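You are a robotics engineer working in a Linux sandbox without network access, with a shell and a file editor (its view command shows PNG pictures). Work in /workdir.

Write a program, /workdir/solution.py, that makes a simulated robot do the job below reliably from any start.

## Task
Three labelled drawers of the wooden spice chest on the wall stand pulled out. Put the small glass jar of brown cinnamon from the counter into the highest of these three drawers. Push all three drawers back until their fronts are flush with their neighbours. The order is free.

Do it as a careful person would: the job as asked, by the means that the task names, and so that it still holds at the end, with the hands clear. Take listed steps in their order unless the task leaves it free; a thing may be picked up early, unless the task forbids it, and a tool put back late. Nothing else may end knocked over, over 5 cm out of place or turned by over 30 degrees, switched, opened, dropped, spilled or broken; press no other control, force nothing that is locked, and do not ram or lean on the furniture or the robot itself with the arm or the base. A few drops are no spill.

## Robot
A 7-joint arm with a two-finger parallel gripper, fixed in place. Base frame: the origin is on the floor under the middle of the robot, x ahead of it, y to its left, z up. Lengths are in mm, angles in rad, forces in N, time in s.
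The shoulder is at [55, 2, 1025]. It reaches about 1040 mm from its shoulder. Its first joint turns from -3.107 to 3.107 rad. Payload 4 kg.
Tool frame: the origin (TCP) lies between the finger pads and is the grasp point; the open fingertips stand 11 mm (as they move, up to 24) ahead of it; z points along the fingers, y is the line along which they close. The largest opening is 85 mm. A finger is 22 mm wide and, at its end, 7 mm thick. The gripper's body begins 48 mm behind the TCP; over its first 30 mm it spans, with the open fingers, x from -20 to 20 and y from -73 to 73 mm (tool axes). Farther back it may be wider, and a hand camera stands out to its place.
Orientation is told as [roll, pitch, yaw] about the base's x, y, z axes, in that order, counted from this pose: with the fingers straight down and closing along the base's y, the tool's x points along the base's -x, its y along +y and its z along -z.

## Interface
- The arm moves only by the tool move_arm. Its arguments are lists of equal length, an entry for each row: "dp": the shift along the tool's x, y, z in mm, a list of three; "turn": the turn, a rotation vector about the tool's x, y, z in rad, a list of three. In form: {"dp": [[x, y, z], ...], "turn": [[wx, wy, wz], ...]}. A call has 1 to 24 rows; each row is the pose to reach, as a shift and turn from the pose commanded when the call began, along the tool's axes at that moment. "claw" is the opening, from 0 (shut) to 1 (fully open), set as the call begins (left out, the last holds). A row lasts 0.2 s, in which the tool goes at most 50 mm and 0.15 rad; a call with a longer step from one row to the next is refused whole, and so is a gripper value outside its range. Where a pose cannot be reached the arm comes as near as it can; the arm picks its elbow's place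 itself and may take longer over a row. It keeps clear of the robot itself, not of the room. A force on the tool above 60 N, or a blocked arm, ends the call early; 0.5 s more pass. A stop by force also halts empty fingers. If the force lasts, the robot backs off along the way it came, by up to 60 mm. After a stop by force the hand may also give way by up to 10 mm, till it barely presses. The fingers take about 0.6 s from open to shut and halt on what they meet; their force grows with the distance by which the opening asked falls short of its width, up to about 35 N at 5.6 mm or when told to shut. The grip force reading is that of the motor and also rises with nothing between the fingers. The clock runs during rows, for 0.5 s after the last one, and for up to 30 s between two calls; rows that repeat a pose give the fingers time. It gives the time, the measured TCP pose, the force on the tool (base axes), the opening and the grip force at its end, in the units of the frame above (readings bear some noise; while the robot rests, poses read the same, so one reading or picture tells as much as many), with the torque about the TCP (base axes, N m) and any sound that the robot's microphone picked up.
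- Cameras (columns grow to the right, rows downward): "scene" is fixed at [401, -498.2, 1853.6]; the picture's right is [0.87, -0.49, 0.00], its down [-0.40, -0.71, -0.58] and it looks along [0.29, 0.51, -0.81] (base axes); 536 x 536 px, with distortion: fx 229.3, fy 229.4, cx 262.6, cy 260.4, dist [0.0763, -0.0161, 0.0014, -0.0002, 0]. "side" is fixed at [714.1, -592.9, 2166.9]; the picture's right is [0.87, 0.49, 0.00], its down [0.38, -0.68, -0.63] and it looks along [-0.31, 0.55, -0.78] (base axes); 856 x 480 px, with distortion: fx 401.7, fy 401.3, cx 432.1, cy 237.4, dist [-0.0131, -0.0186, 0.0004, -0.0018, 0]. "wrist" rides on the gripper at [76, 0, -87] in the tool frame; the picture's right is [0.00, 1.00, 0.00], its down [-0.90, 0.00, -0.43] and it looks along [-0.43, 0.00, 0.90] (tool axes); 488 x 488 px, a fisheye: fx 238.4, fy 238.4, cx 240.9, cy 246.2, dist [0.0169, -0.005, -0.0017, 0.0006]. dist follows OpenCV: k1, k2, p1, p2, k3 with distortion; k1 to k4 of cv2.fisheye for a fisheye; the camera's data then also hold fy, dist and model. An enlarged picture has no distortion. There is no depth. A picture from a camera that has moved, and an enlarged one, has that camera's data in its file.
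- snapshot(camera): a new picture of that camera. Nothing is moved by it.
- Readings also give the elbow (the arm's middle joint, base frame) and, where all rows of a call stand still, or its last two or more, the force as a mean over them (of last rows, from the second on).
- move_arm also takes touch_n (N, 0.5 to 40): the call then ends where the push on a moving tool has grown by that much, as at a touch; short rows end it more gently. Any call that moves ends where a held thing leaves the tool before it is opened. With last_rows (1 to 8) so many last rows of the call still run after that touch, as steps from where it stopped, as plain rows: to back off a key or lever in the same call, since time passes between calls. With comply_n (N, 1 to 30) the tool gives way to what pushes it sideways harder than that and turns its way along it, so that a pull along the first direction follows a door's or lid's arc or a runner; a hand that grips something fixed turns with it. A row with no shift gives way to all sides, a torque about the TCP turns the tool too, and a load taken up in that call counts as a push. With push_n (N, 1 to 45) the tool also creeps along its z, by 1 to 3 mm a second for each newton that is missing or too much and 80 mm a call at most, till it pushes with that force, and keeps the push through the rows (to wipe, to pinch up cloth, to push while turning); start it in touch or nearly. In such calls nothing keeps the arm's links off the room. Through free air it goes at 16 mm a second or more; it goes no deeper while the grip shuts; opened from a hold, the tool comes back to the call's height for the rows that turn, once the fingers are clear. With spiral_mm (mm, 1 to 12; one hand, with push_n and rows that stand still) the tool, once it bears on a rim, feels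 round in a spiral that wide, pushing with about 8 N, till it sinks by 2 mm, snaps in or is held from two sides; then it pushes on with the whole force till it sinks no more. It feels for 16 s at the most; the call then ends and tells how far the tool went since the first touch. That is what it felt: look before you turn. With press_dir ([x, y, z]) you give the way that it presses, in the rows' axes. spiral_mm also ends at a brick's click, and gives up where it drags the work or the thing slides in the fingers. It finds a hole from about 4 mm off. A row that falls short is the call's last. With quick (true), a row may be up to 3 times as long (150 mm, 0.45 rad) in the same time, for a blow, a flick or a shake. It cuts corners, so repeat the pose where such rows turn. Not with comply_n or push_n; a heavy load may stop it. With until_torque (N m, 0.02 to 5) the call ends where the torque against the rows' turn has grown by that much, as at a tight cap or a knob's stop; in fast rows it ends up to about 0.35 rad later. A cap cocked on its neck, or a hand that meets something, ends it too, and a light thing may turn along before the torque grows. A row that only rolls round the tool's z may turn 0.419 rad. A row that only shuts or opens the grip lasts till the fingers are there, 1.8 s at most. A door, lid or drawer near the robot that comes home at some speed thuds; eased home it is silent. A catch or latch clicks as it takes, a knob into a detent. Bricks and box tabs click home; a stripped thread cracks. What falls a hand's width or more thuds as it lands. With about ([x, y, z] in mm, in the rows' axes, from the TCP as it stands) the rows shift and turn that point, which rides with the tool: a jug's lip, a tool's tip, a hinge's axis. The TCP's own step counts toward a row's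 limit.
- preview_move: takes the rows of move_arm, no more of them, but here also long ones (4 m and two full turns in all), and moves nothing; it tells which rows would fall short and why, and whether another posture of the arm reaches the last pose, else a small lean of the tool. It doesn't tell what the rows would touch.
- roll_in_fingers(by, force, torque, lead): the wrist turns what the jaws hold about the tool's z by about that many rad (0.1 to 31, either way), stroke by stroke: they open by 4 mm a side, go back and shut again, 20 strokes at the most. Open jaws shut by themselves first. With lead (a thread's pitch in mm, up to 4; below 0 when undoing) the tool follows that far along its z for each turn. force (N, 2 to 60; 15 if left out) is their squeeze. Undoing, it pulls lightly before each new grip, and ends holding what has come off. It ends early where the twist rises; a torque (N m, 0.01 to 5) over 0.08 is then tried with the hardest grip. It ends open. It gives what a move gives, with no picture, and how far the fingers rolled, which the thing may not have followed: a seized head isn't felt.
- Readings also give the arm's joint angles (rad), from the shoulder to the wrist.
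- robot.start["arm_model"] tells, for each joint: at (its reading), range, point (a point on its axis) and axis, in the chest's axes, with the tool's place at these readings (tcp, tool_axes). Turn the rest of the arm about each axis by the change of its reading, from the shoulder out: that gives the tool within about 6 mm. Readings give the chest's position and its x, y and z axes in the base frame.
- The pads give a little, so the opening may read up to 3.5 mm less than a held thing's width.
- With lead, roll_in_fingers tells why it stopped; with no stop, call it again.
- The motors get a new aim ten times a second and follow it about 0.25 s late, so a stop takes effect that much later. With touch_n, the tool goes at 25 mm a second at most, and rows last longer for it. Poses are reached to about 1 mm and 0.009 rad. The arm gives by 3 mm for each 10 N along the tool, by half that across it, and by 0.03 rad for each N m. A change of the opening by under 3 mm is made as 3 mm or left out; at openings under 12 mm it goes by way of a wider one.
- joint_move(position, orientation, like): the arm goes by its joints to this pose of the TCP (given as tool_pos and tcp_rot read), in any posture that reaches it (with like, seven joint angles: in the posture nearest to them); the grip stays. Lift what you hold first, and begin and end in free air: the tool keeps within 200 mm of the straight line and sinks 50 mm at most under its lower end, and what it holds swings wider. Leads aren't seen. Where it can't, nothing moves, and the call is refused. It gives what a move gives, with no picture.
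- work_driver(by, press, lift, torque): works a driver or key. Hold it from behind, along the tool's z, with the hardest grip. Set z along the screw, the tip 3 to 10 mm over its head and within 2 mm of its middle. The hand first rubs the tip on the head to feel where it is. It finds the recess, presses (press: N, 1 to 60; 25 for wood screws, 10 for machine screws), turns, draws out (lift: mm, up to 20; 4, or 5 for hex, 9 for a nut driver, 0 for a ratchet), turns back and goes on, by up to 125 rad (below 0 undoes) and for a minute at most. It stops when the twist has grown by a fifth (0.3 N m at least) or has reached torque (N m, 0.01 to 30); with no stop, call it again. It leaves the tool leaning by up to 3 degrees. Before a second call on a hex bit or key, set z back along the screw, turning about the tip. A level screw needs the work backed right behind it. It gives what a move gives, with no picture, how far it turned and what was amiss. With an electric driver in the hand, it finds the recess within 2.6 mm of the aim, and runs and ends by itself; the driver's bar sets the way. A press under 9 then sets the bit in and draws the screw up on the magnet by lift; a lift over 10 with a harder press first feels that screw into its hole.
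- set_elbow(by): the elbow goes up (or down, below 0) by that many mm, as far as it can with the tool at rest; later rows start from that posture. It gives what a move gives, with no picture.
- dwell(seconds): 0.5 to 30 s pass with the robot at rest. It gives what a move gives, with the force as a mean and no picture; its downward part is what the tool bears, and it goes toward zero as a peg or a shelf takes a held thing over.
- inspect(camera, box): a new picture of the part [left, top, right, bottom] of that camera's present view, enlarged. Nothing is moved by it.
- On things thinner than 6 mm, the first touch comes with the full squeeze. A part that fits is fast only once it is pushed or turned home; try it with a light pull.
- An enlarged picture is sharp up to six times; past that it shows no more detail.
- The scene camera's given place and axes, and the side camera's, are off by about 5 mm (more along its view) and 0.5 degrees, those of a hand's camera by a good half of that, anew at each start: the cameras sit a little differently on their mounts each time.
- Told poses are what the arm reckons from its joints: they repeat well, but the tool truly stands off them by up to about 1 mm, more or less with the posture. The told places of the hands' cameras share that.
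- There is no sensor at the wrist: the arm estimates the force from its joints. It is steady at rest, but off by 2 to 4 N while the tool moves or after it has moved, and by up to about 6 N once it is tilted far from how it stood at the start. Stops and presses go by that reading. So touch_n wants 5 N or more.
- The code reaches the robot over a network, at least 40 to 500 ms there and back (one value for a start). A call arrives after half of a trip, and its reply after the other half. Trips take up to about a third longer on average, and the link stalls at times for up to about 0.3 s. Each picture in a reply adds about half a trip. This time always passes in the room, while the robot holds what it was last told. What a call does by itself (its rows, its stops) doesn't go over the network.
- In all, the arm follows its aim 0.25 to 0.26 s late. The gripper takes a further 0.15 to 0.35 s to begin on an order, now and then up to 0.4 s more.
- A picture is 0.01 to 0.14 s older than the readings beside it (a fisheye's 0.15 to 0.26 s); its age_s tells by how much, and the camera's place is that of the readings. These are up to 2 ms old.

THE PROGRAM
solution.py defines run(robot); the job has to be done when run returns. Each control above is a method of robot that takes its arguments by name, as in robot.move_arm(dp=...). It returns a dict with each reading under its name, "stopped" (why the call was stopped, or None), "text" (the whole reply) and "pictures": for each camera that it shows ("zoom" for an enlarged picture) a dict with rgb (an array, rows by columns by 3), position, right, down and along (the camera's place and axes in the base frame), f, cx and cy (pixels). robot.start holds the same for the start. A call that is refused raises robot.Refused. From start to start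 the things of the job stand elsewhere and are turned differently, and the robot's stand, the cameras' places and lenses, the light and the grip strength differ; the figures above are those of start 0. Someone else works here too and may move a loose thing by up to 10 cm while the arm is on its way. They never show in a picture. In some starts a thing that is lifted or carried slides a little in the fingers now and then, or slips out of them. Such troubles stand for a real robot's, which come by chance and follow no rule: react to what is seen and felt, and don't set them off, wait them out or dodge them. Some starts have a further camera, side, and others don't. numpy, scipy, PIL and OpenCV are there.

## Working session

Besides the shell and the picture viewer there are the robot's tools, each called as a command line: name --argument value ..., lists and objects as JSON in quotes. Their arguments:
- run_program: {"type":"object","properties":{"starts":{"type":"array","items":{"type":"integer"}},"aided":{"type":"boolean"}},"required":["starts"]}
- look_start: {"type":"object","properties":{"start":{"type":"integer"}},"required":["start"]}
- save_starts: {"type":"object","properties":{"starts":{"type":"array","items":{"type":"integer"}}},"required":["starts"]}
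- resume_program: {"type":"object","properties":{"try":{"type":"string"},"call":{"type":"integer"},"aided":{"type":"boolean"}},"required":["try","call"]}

Start 0 reads:
time: 0.0
tool_pos: [373.7, -3.5, 1129.2]
tcp_rot: [0.0, 0.0, 0.002]
contact_force: [0.0, 0.0, 0.0]
moment: [0.0, 0.0, 0.0]
grip_width: 85.3
finger_force: 0.0
joint angles: [-1.997, -0.527, -1.21, 1.569, -0.499, 1.749, -2.4]
elbow: [140.9, 201.1, 1386.1]
chest position: [0.0, 0.2, 1024.9]
chest axes: [[1.0, 0.0, 0.0], [0.0, 1.0, 0.0], [0.0, 0.0, 1.0]]
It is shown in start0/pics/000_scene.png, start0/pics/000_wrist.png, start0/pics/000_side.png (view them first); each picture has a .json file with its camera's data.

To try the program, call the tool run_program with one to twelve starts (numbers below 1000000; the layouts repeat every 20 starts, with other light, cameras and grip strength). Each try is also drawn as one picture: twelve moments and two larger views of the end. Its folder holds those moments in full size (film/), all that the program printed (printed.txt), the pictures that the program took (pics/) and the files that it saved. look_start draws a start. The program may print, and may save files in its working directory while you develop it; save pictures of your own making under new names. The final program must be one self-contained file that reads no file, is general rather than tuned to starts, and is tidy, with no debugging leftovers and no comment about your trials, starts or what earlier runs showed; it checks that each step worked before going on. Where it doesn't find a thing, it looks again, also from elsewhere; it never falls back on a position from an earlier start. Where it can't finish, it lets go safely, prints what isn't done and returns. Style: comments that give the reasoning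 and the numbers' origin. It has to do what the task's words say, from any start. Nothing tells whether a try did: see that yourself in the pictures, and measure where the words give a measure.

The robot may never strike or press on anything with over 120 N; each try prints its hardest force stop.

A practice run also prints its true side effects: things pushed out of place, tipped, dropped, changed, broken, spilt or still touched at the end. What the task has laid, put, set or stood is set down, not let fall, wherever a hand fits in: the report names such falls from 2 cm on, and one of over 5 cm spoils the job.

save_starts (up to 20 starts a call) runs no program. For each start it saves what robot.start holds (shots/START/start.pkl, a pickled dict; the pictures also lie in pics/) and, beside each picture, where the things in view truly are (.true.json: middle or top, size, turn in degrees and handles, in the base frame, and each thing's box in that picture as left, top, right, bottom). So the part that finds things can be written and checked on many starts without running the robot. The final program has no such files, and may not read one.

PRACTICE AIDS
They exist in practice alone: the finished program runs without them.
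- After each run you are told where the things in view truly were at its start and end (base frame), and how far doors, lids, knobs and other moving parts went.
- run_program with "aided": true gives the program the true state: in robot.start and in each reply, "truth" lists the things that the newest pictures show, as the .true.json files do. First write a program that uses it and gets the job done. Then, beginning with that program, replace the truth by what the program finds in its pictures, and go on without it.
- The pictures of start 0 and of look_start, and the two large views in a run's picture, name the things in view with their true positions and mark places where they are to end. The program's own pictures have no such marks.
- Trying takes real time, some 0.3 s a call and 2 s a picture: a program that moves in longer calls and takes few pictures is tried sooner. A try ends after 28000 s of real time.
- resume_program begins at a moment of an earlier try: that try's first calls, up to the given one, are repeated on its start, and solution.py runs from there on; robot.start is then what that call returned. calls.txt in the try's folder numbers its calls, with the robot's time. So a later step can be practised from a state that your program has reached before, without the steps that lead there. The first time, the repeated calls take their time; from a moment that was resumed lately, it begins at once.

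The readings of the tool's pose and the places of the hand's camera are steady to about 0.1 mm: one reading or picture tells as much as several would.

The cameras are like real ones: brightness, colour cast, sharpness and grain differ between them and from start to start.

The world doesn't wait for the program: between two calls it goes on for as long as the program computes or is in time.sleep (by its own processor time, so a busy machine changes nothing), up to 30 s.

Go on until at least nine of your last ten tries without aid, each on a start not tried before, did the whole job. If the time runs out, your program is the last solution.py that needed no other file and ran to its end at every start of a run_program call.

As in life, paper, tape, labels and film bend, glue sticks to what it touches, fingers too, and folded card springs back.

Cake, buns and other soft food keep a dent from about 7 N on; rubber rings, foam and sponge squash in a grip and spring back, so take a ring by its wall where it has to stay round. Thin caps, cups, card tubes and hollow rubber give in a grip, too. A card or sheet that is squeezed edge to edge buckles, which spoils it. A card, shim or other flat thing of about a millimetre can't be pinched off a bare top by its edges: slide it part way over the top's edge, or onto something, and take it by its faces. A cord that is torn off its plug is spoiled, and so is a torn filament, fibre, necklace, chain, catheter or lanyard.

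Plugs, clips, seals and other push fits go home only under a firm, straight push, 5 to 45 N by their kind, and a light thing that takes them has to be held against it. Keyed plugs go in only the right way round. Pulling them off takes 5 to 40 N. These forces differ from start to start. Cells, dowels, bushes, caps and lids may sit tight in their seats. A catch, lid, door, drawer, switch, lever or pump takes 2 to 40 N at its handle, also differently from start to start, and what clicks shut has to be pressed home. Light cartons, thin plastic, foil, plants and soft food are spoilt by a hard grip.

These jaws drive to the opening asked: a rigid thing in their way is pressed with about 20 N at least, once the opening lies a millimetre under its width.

```bash
cd /workdir; ls -laR . | head -50; cat start0/pics/*.json; nproc; python3 -c "import cv2, scipy, numpy; print(cv2.__version__, scipy.__version__, numpy.__version__)"; pip list 2>/dev/null
```

```text
.:
total 16
drwxr-xr-x  4 agent agent 4096 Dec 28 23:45 .
drwxr-xr-x 22 root  root  4096 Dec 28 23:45 ..
drwxr-xr-x  2 agent agent 4096 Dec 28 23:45 pics
drwxr-xr-x  3 agent agent 4096 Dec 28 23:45 start0

./pics:
total 8
drwxr-xr-x 2 agent agent 4096 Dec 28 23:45 .
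drwxr-xr-x 4 agent agent 4096 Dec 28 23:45 ..

./start0:
total 12
drwxr-xr-x 3 agent agent 4096 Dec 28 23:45 .
drwxr-xr-x 4 agent agent 4096 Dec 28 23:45 ..
drwxr-xr-x 2 agent agent 4096 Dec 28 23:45 pics

./start0/pics:
total 1408
drwxr-xr-x 2 agent agent   4096 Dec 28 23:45 .
drwxr-xr-x 3 agent agent   4096 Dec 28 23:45 ..
-rw-r--r-- 1 agent agent    274 Jan  1  1970 000_scene.json
-rw-r--r-- 1 agent agent 439070 Jan  1  1970 000_scene.png
-rw-r--r-- 1 agent agent    273 Jan  1  1970 000_side.json
-rw-r--r-- 1 agent agent 625134 Jan  1  1970 000_side.png
-rw-r--r-- 1 agent agent    270 Jan  1  1970 000_wrist.json
-rw-r--r-- 1 agent agent 350512 Jan  1  1970 000_wrist.png
{"position": [401.0, -498.2, 1853.6], "right": [0.8705, -0.4922, 0.0], "down": [-0.3993, -0.7062, -0.5847], "along": [0.2878, 0.509, -0.8113], "f": 229.3, "cx": 262.6, "cy": 260.4, "fy": 229.4, "dist": [0.0763, -0.0161, 0.0014, -0.0002, 0], "model": "radial", "age_s": 0.02}{"position": [714.1, -592.9, 2166.9], "right": [0.8732, 0.4873, 0.0], "down": [0.378, -0.6775, -0.631], "along": [-0.3075, 0.551, -0.7758], "f": 401.7, "cx": 432.1, "cy": 237.4, "fy": 401.3, "dist": [-0.0131, -0.0186, 0.0004, -0.0018, 0], "model": "radial", "age_s": 0.027}{"position": [297.1, -4.3, 1215.4], "right": [-0.0005, 1.0, -0.0021], "down": [0.9022, 0.0014, 0.4314], "along": [0.4314, -0.0017, -0.9022], "f": 238.4, "cx": 240.9, "cy": 246.2, "fy": 238.4, "dist": [0.0169, -0.005, -0.0017, 0.0006], "model": "fisheye", "age_s": 0.173}2
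4.12.0 1.16.1 2.3.5
```

View /workdir/start0/pics/000_scene.png

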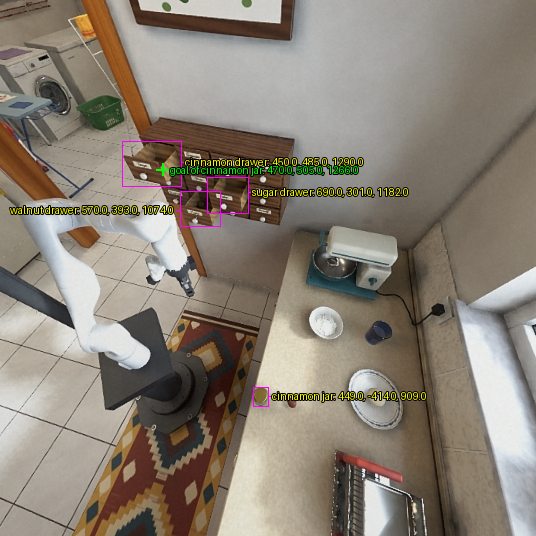

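View /workdir/start0/pics/000_wrist.png

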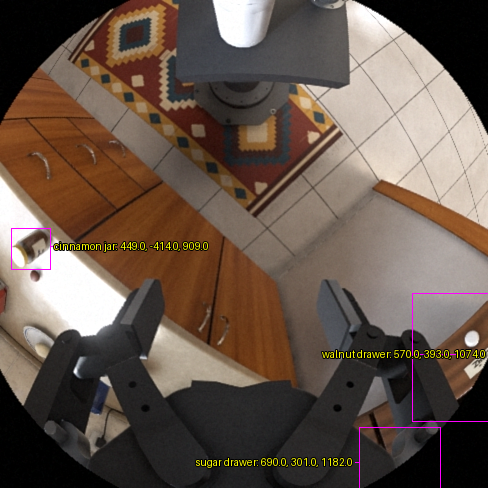

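View /workdir/start0/pics/000_side.png

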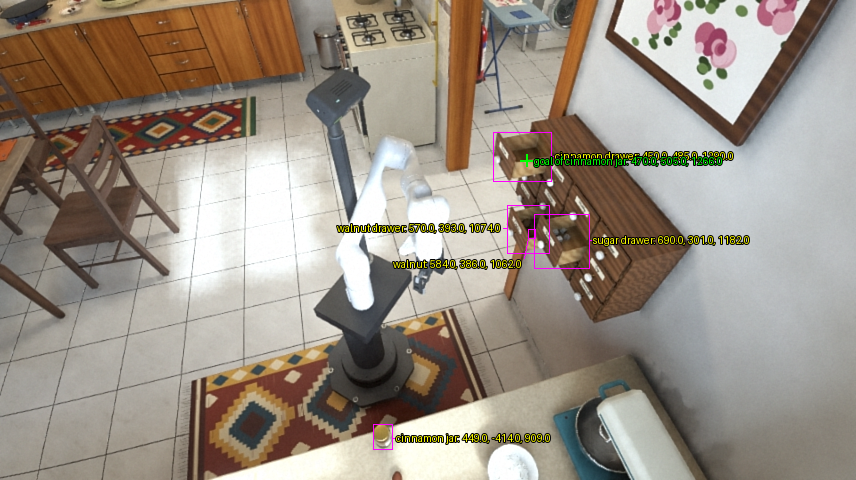

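save_starts --starts '[0,1,2,3,4,5,6,7,8,9,10,11,12,13,14,15,16,17,18,19]'

```text
shots/0: start.pkl, pics/000_scene.true.json, pics/000_wrist.true.json, pics/000_side.true.json
shots/1: start.pkl, pics/000_scene.true.json, pics/000_wrist.true.json, pics/000_side.true.json
shots/2: start.pkl, pics/000_scene.true.json, pics/000_wrist.true.json, pics/000_side.true.json
shots/3: start.pkl, pics/000_scene.true.json, pics/000_wrist.true.json, pics/000_side.true.json
shots/4: start.pkl, pics/000_scene.true.json, pics/000_wrist.true.json, pics/000_side.true.json
shots/5: start.pkl, pics/000_scene.true.json, pics/000_wrist.true.json, pics/000_side.true.json
shots/6: start.pkl, pics/000_scene.true.json, pics/000_wrist.true.json, pics/000_side.true.json
shots/7: start.pkl, pics/000_scene.true.json, pics/000_wrist.true.json, pics/000_side.true.json
shots/8: start.pkl, pics/000_scene.true.json, pics/000_wrist.true.json, pics/000_side.true.json
shots/9: start.pkl, pics/000_scene.true.json, pics/000_wrist.true.json, pics/000_side.true.json
shots/10: start.pkl, pics/000_scene.true.json, pics/000_wrist.true.json, pics/000_side.true.json
shots/11: start.pkl, pics/000_scene.true.json, pics/000_wrist.true.json, pics/000_side.true.json
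shots/12: start.pkl, pics/000_scene.true.json, pics/000_wrist.true.json, pics/000_side.true.json
shots/13: start.pkl, pics/000_scene.true.json, pics/000_wrist.true.json, pics/000_side.true.json
shots/14: start.pkl, pics/000_scene.true.json, pics/000_wrist.true.json, pics/000_side.true.json
shots/15: start.pkl, pics/000_scene.true.json, pics/000_wrist.true.json, pics/000_side.true.json
shots/16: start.pkl, pics/000_scene.true.json, pics/000_wrist.true.json, pics/000_side.true.json
shots/17: start.pkl, pics/000_scene.true.json, pics/000_wrist.true.json, pics/000_side.true.json
shots/18: start.pkl, pics/000_scene.true.json, pics/000_wrist.true.json, pics/000_side.true.json
shots/19: start.pkl, pics/000_scene.true.json, pics/000_wrist.true.json, pics/000_side.true.json
```

```bash
cd /workdir; ls shots/0 shots/0/pics; cat shots/0/pics/000_scene.true.json; echo; cat shots/0/pics/000_side.true.json; echo; python3 -c "
import pickle
s=pickle.load(open('shots/0/start.pkl','rb'))
for k,v in s.items():
    if k=='pictures':
        for c,p in v.items(): print(c,{a:(b if a!='rgb' else b.shape) for a,b in p.items()})
    else: print(k,':',v)
"
```

```text
shots/0:
pics
start.pkl

shots/0/pics:
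000_scene.json
000_scene.png
000_scene.true.json
000_side.json
000_side.png
000_side.true.json
000_wrist.json
000_wrist.png
000_wrist.true.json
{"time_s": 0.0, "things": [{"name": "cinnamon jar", "centre": [449.0, -414.0, 909.0], "size": [50.0, 48.0, 84.0], "yaw": 128.0, "tilt": 0, "foot_top_z": [867.0, 951.0], "box": [253, 387, 268, 406]}, {"name": "cinnamon drawer", "centre": [450.0, 485.0, 1290.0], "handles": [[394.0, 429.0, 1296.0]], "moves": "slides", "axis": [-0.71, -0.71, 0.0], "now": 120.0, "shut_open": [0.0, 125.0], "box": [122, 141, 181, 186]}, {"name": "sugar drawer", "centre": [690.0, 301.0, 1182.0], "handles": [[634.0, 245.0, 1188.0]], "moves": "slides", "axis": [-0.71, -0.71, 0.0], "now": 80.0, "shut_open": [0.0, 125.0], "box": [207, 177, 248, 213]}, {"name": "walnut drawer", "centre": [570.0, 393.0, 1074.0], "handles": [[514.0, 337.0, 1080.0]], "moves": "slides", "axis": [-0.71, -0.71, 0.0], "now": 100.0, "shut_open": [0.0, 125.0], "box": [180, 191, 220, 226]}, {"name": "walnut", "centre": [584.0, 386.0, 1062.0], "size": [38.0, 32.0, 31.0], "yaw": -43.0, "tilt": 0, "foot_top_z": [1047.0, 1078.0]}]}
{"time_s": 0.0, "things": [{"name": "cinnamon jar", "centre": [449.0, -414.0, 909.0], "size": [50.0, 48.0, 84.0], "yaw": 128.0, "tilt": 0, "foot_top_z": [867.0, 951.0], "box": [373, 424, 392, 449]}, {"name": "cinnamon drawer", "centre": [450.0, 485.0, 1290.0], "handles": [[394.0, 429.0, 1296.0]], "moves": "slides", "axis": [-0.71, -0.71, 0.0], "now": 120.0, "shut_open": [0.0, 125.0], "box": [493, 132, 551, 181]}, {"name": "sugar drawer", "centre": [690.0, 301.0, 1182.0], "handles": [[634.0, 245.0, 1188.0]], "moves": "slides", "axis": [-0.71, -0.71, 0.0], "now": 80.0, "shut_open": [0.0, 125.0], "box": [534, 214, 589, 268]}, {"name": "walnut drawer", "centre": [570.0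, 393.0, 1074.0], "handles": [[514.0, 337.0, 1080.0]], "moves": "slides", "axis": [-0.71, -0.71, 0.0], "now": 100.0, "shut_open": [0.0, 125.0], "box": [507, 205, 549, 253]}, {"name": "walnut", "centre": [584.0, 386.0, 1062.0], "size": [38.0, 32.0, 31.0], "yaw": -43.0, "tilt": 0, "foot_top_z": [1047.0, 1078.0], "box": [528, 229, 535, 238]}]}
stopped : None
text : time: 0.0
tool_pos: [373.7, -3.5, 1129.2]
tcp_rot: [0.0, 0.0, 0.002]
contact_force: [0.0, 0.0, 0.0]
moment: [0.0, 0.0, 0.0]
grip_width: 85.3
finger_force: 0.0
joint angles: [-1.997, -0.527, -1.21, 1.569, -0.499, 1.749, -2.4]
elbow: [140.9, 201.1, 1386.1]
chest position: [0.0, 0.2, 1024.9]
chest axes: [[1.0, 0.0, 0.0], [0.0, 1.0, 0.0], [0.0, 0.0, 1.0]]
time : 0.0
tool_pos : [373.7, -3.5, 1129.2]
tcp_rot : [0.0, 0.0, 0.002]
contact_force : [0.0, 0.0, 0.0]
moment : [0.0, 0.0, 0.0]
grip_width : 85.3
finger_force : 0.0
joint angles : [-1.997, -0.527, -1.21, 1.569, -0.499, 1.749, -2.4]
elbow : [140.9, 201.1, 1386.1]
chest position : [0.0, 0.2, 1024.9]
chest axes : [[1.0, 0.0, 0.0], [0.0, 1.0, 0.0], [0.0, 0.0, 1.0]]
scene {'position': array([ 401. , -498.2, 1853.6]), 'right': array([ 0.8705, -0.4922,  0.    ]), 'down': array([-0.3993, -0.7062, -0.5847]), 'along': array([ 0.2878,  0.509 , -0.8113]), 'f': 229.3, 'cx': 262.6, 'cy': 260.4, 'fy': 229.4, 'dist': array([ 0.0763, -0.0161,  0.0014, -0.0002,  0.    ]), 'model': 'radial', 'age_s': 0.02, 'rgb': (536, 536, 3)}
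wrist {'position': array([ 297.1,   -4.3, 1215.4]), 'right': array([-5.0e-04,  1.0e+00, -2.1e-03]), 'down': array([0.9022, 0.0014, 0.4314]), 'along': array([ 0.4314, -0.0017, -0.9022]), 'f': 238.4, 'cx': 240.9, 'cy': 246.2, 'fy': 238.4, 'dist': array([ 0.0169, -0.005 , -0.0017,  0.0006]), 'model': 'fisheye', 'age_s': 0.173, 'rgb': (488, 488, 3)}
side {'position': array([ 714.1, -592.9, 2166.9]), 'right': array([0.8732, 0.4873, 0.    ]), 'down': array([ 0.378 , -0.6775, -0.631 ]), 'along': array([-0.3075,  0.551 , -0.7758]), 'f': 401.7, 'cx': 432.1, 'cy': 237.4, 'fy': 401.3, 'dist': array([-0.0131, -0.0186,  0.0004, -0.0018,  0.    ]), 'model': 'radial', 'age_s': 0.027, 'rgb': (480, 856, 3)}
arm_model : {'at': [-1.99631, -0.52639, -1.20969, 1.56975, -0.49847, 1.74952, -2.4], 'range': [[-3.05433, 3.05433], [-2.19911, 2.19911], [-3.05433, 3.05433], [0.03491, 2.53073], [-3.05433, 3.05433], [-2.04204, 2.04204], [-3.05433, 3.05433]], 'point': [[60.0, 0.0, -128.4], [55.1, 2.2, 0.0], [92.9, 101.1, 181.9], [140.7, 201.2, 360.8], [296.3, 66.5, 395.0], [373.3, -3.7, 413.9], [373.6, -3.6, 246.4]], 'axis': [[0.0, 0.0, 1.0], [0.9108, -0.4128, 0.0], [-0.2074, -0.4576, -0.8646], [0.6557, 0.5909, -0.47], [-0.7262, 0.6639, -0.1784], [0.6747, 0.7381, 0.0004], [-0.0008, 0.0002, 1.0]], 'slides': [False, False, False, False, False, False, False], 'tcp': [373.7, -3.6, 104.4], 'tool_axes': [[-1.0, -0.001, -0.0008], [-0.001, 1.0, -0.0002], [0.0008, -0.0002, -1.0]]}
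```

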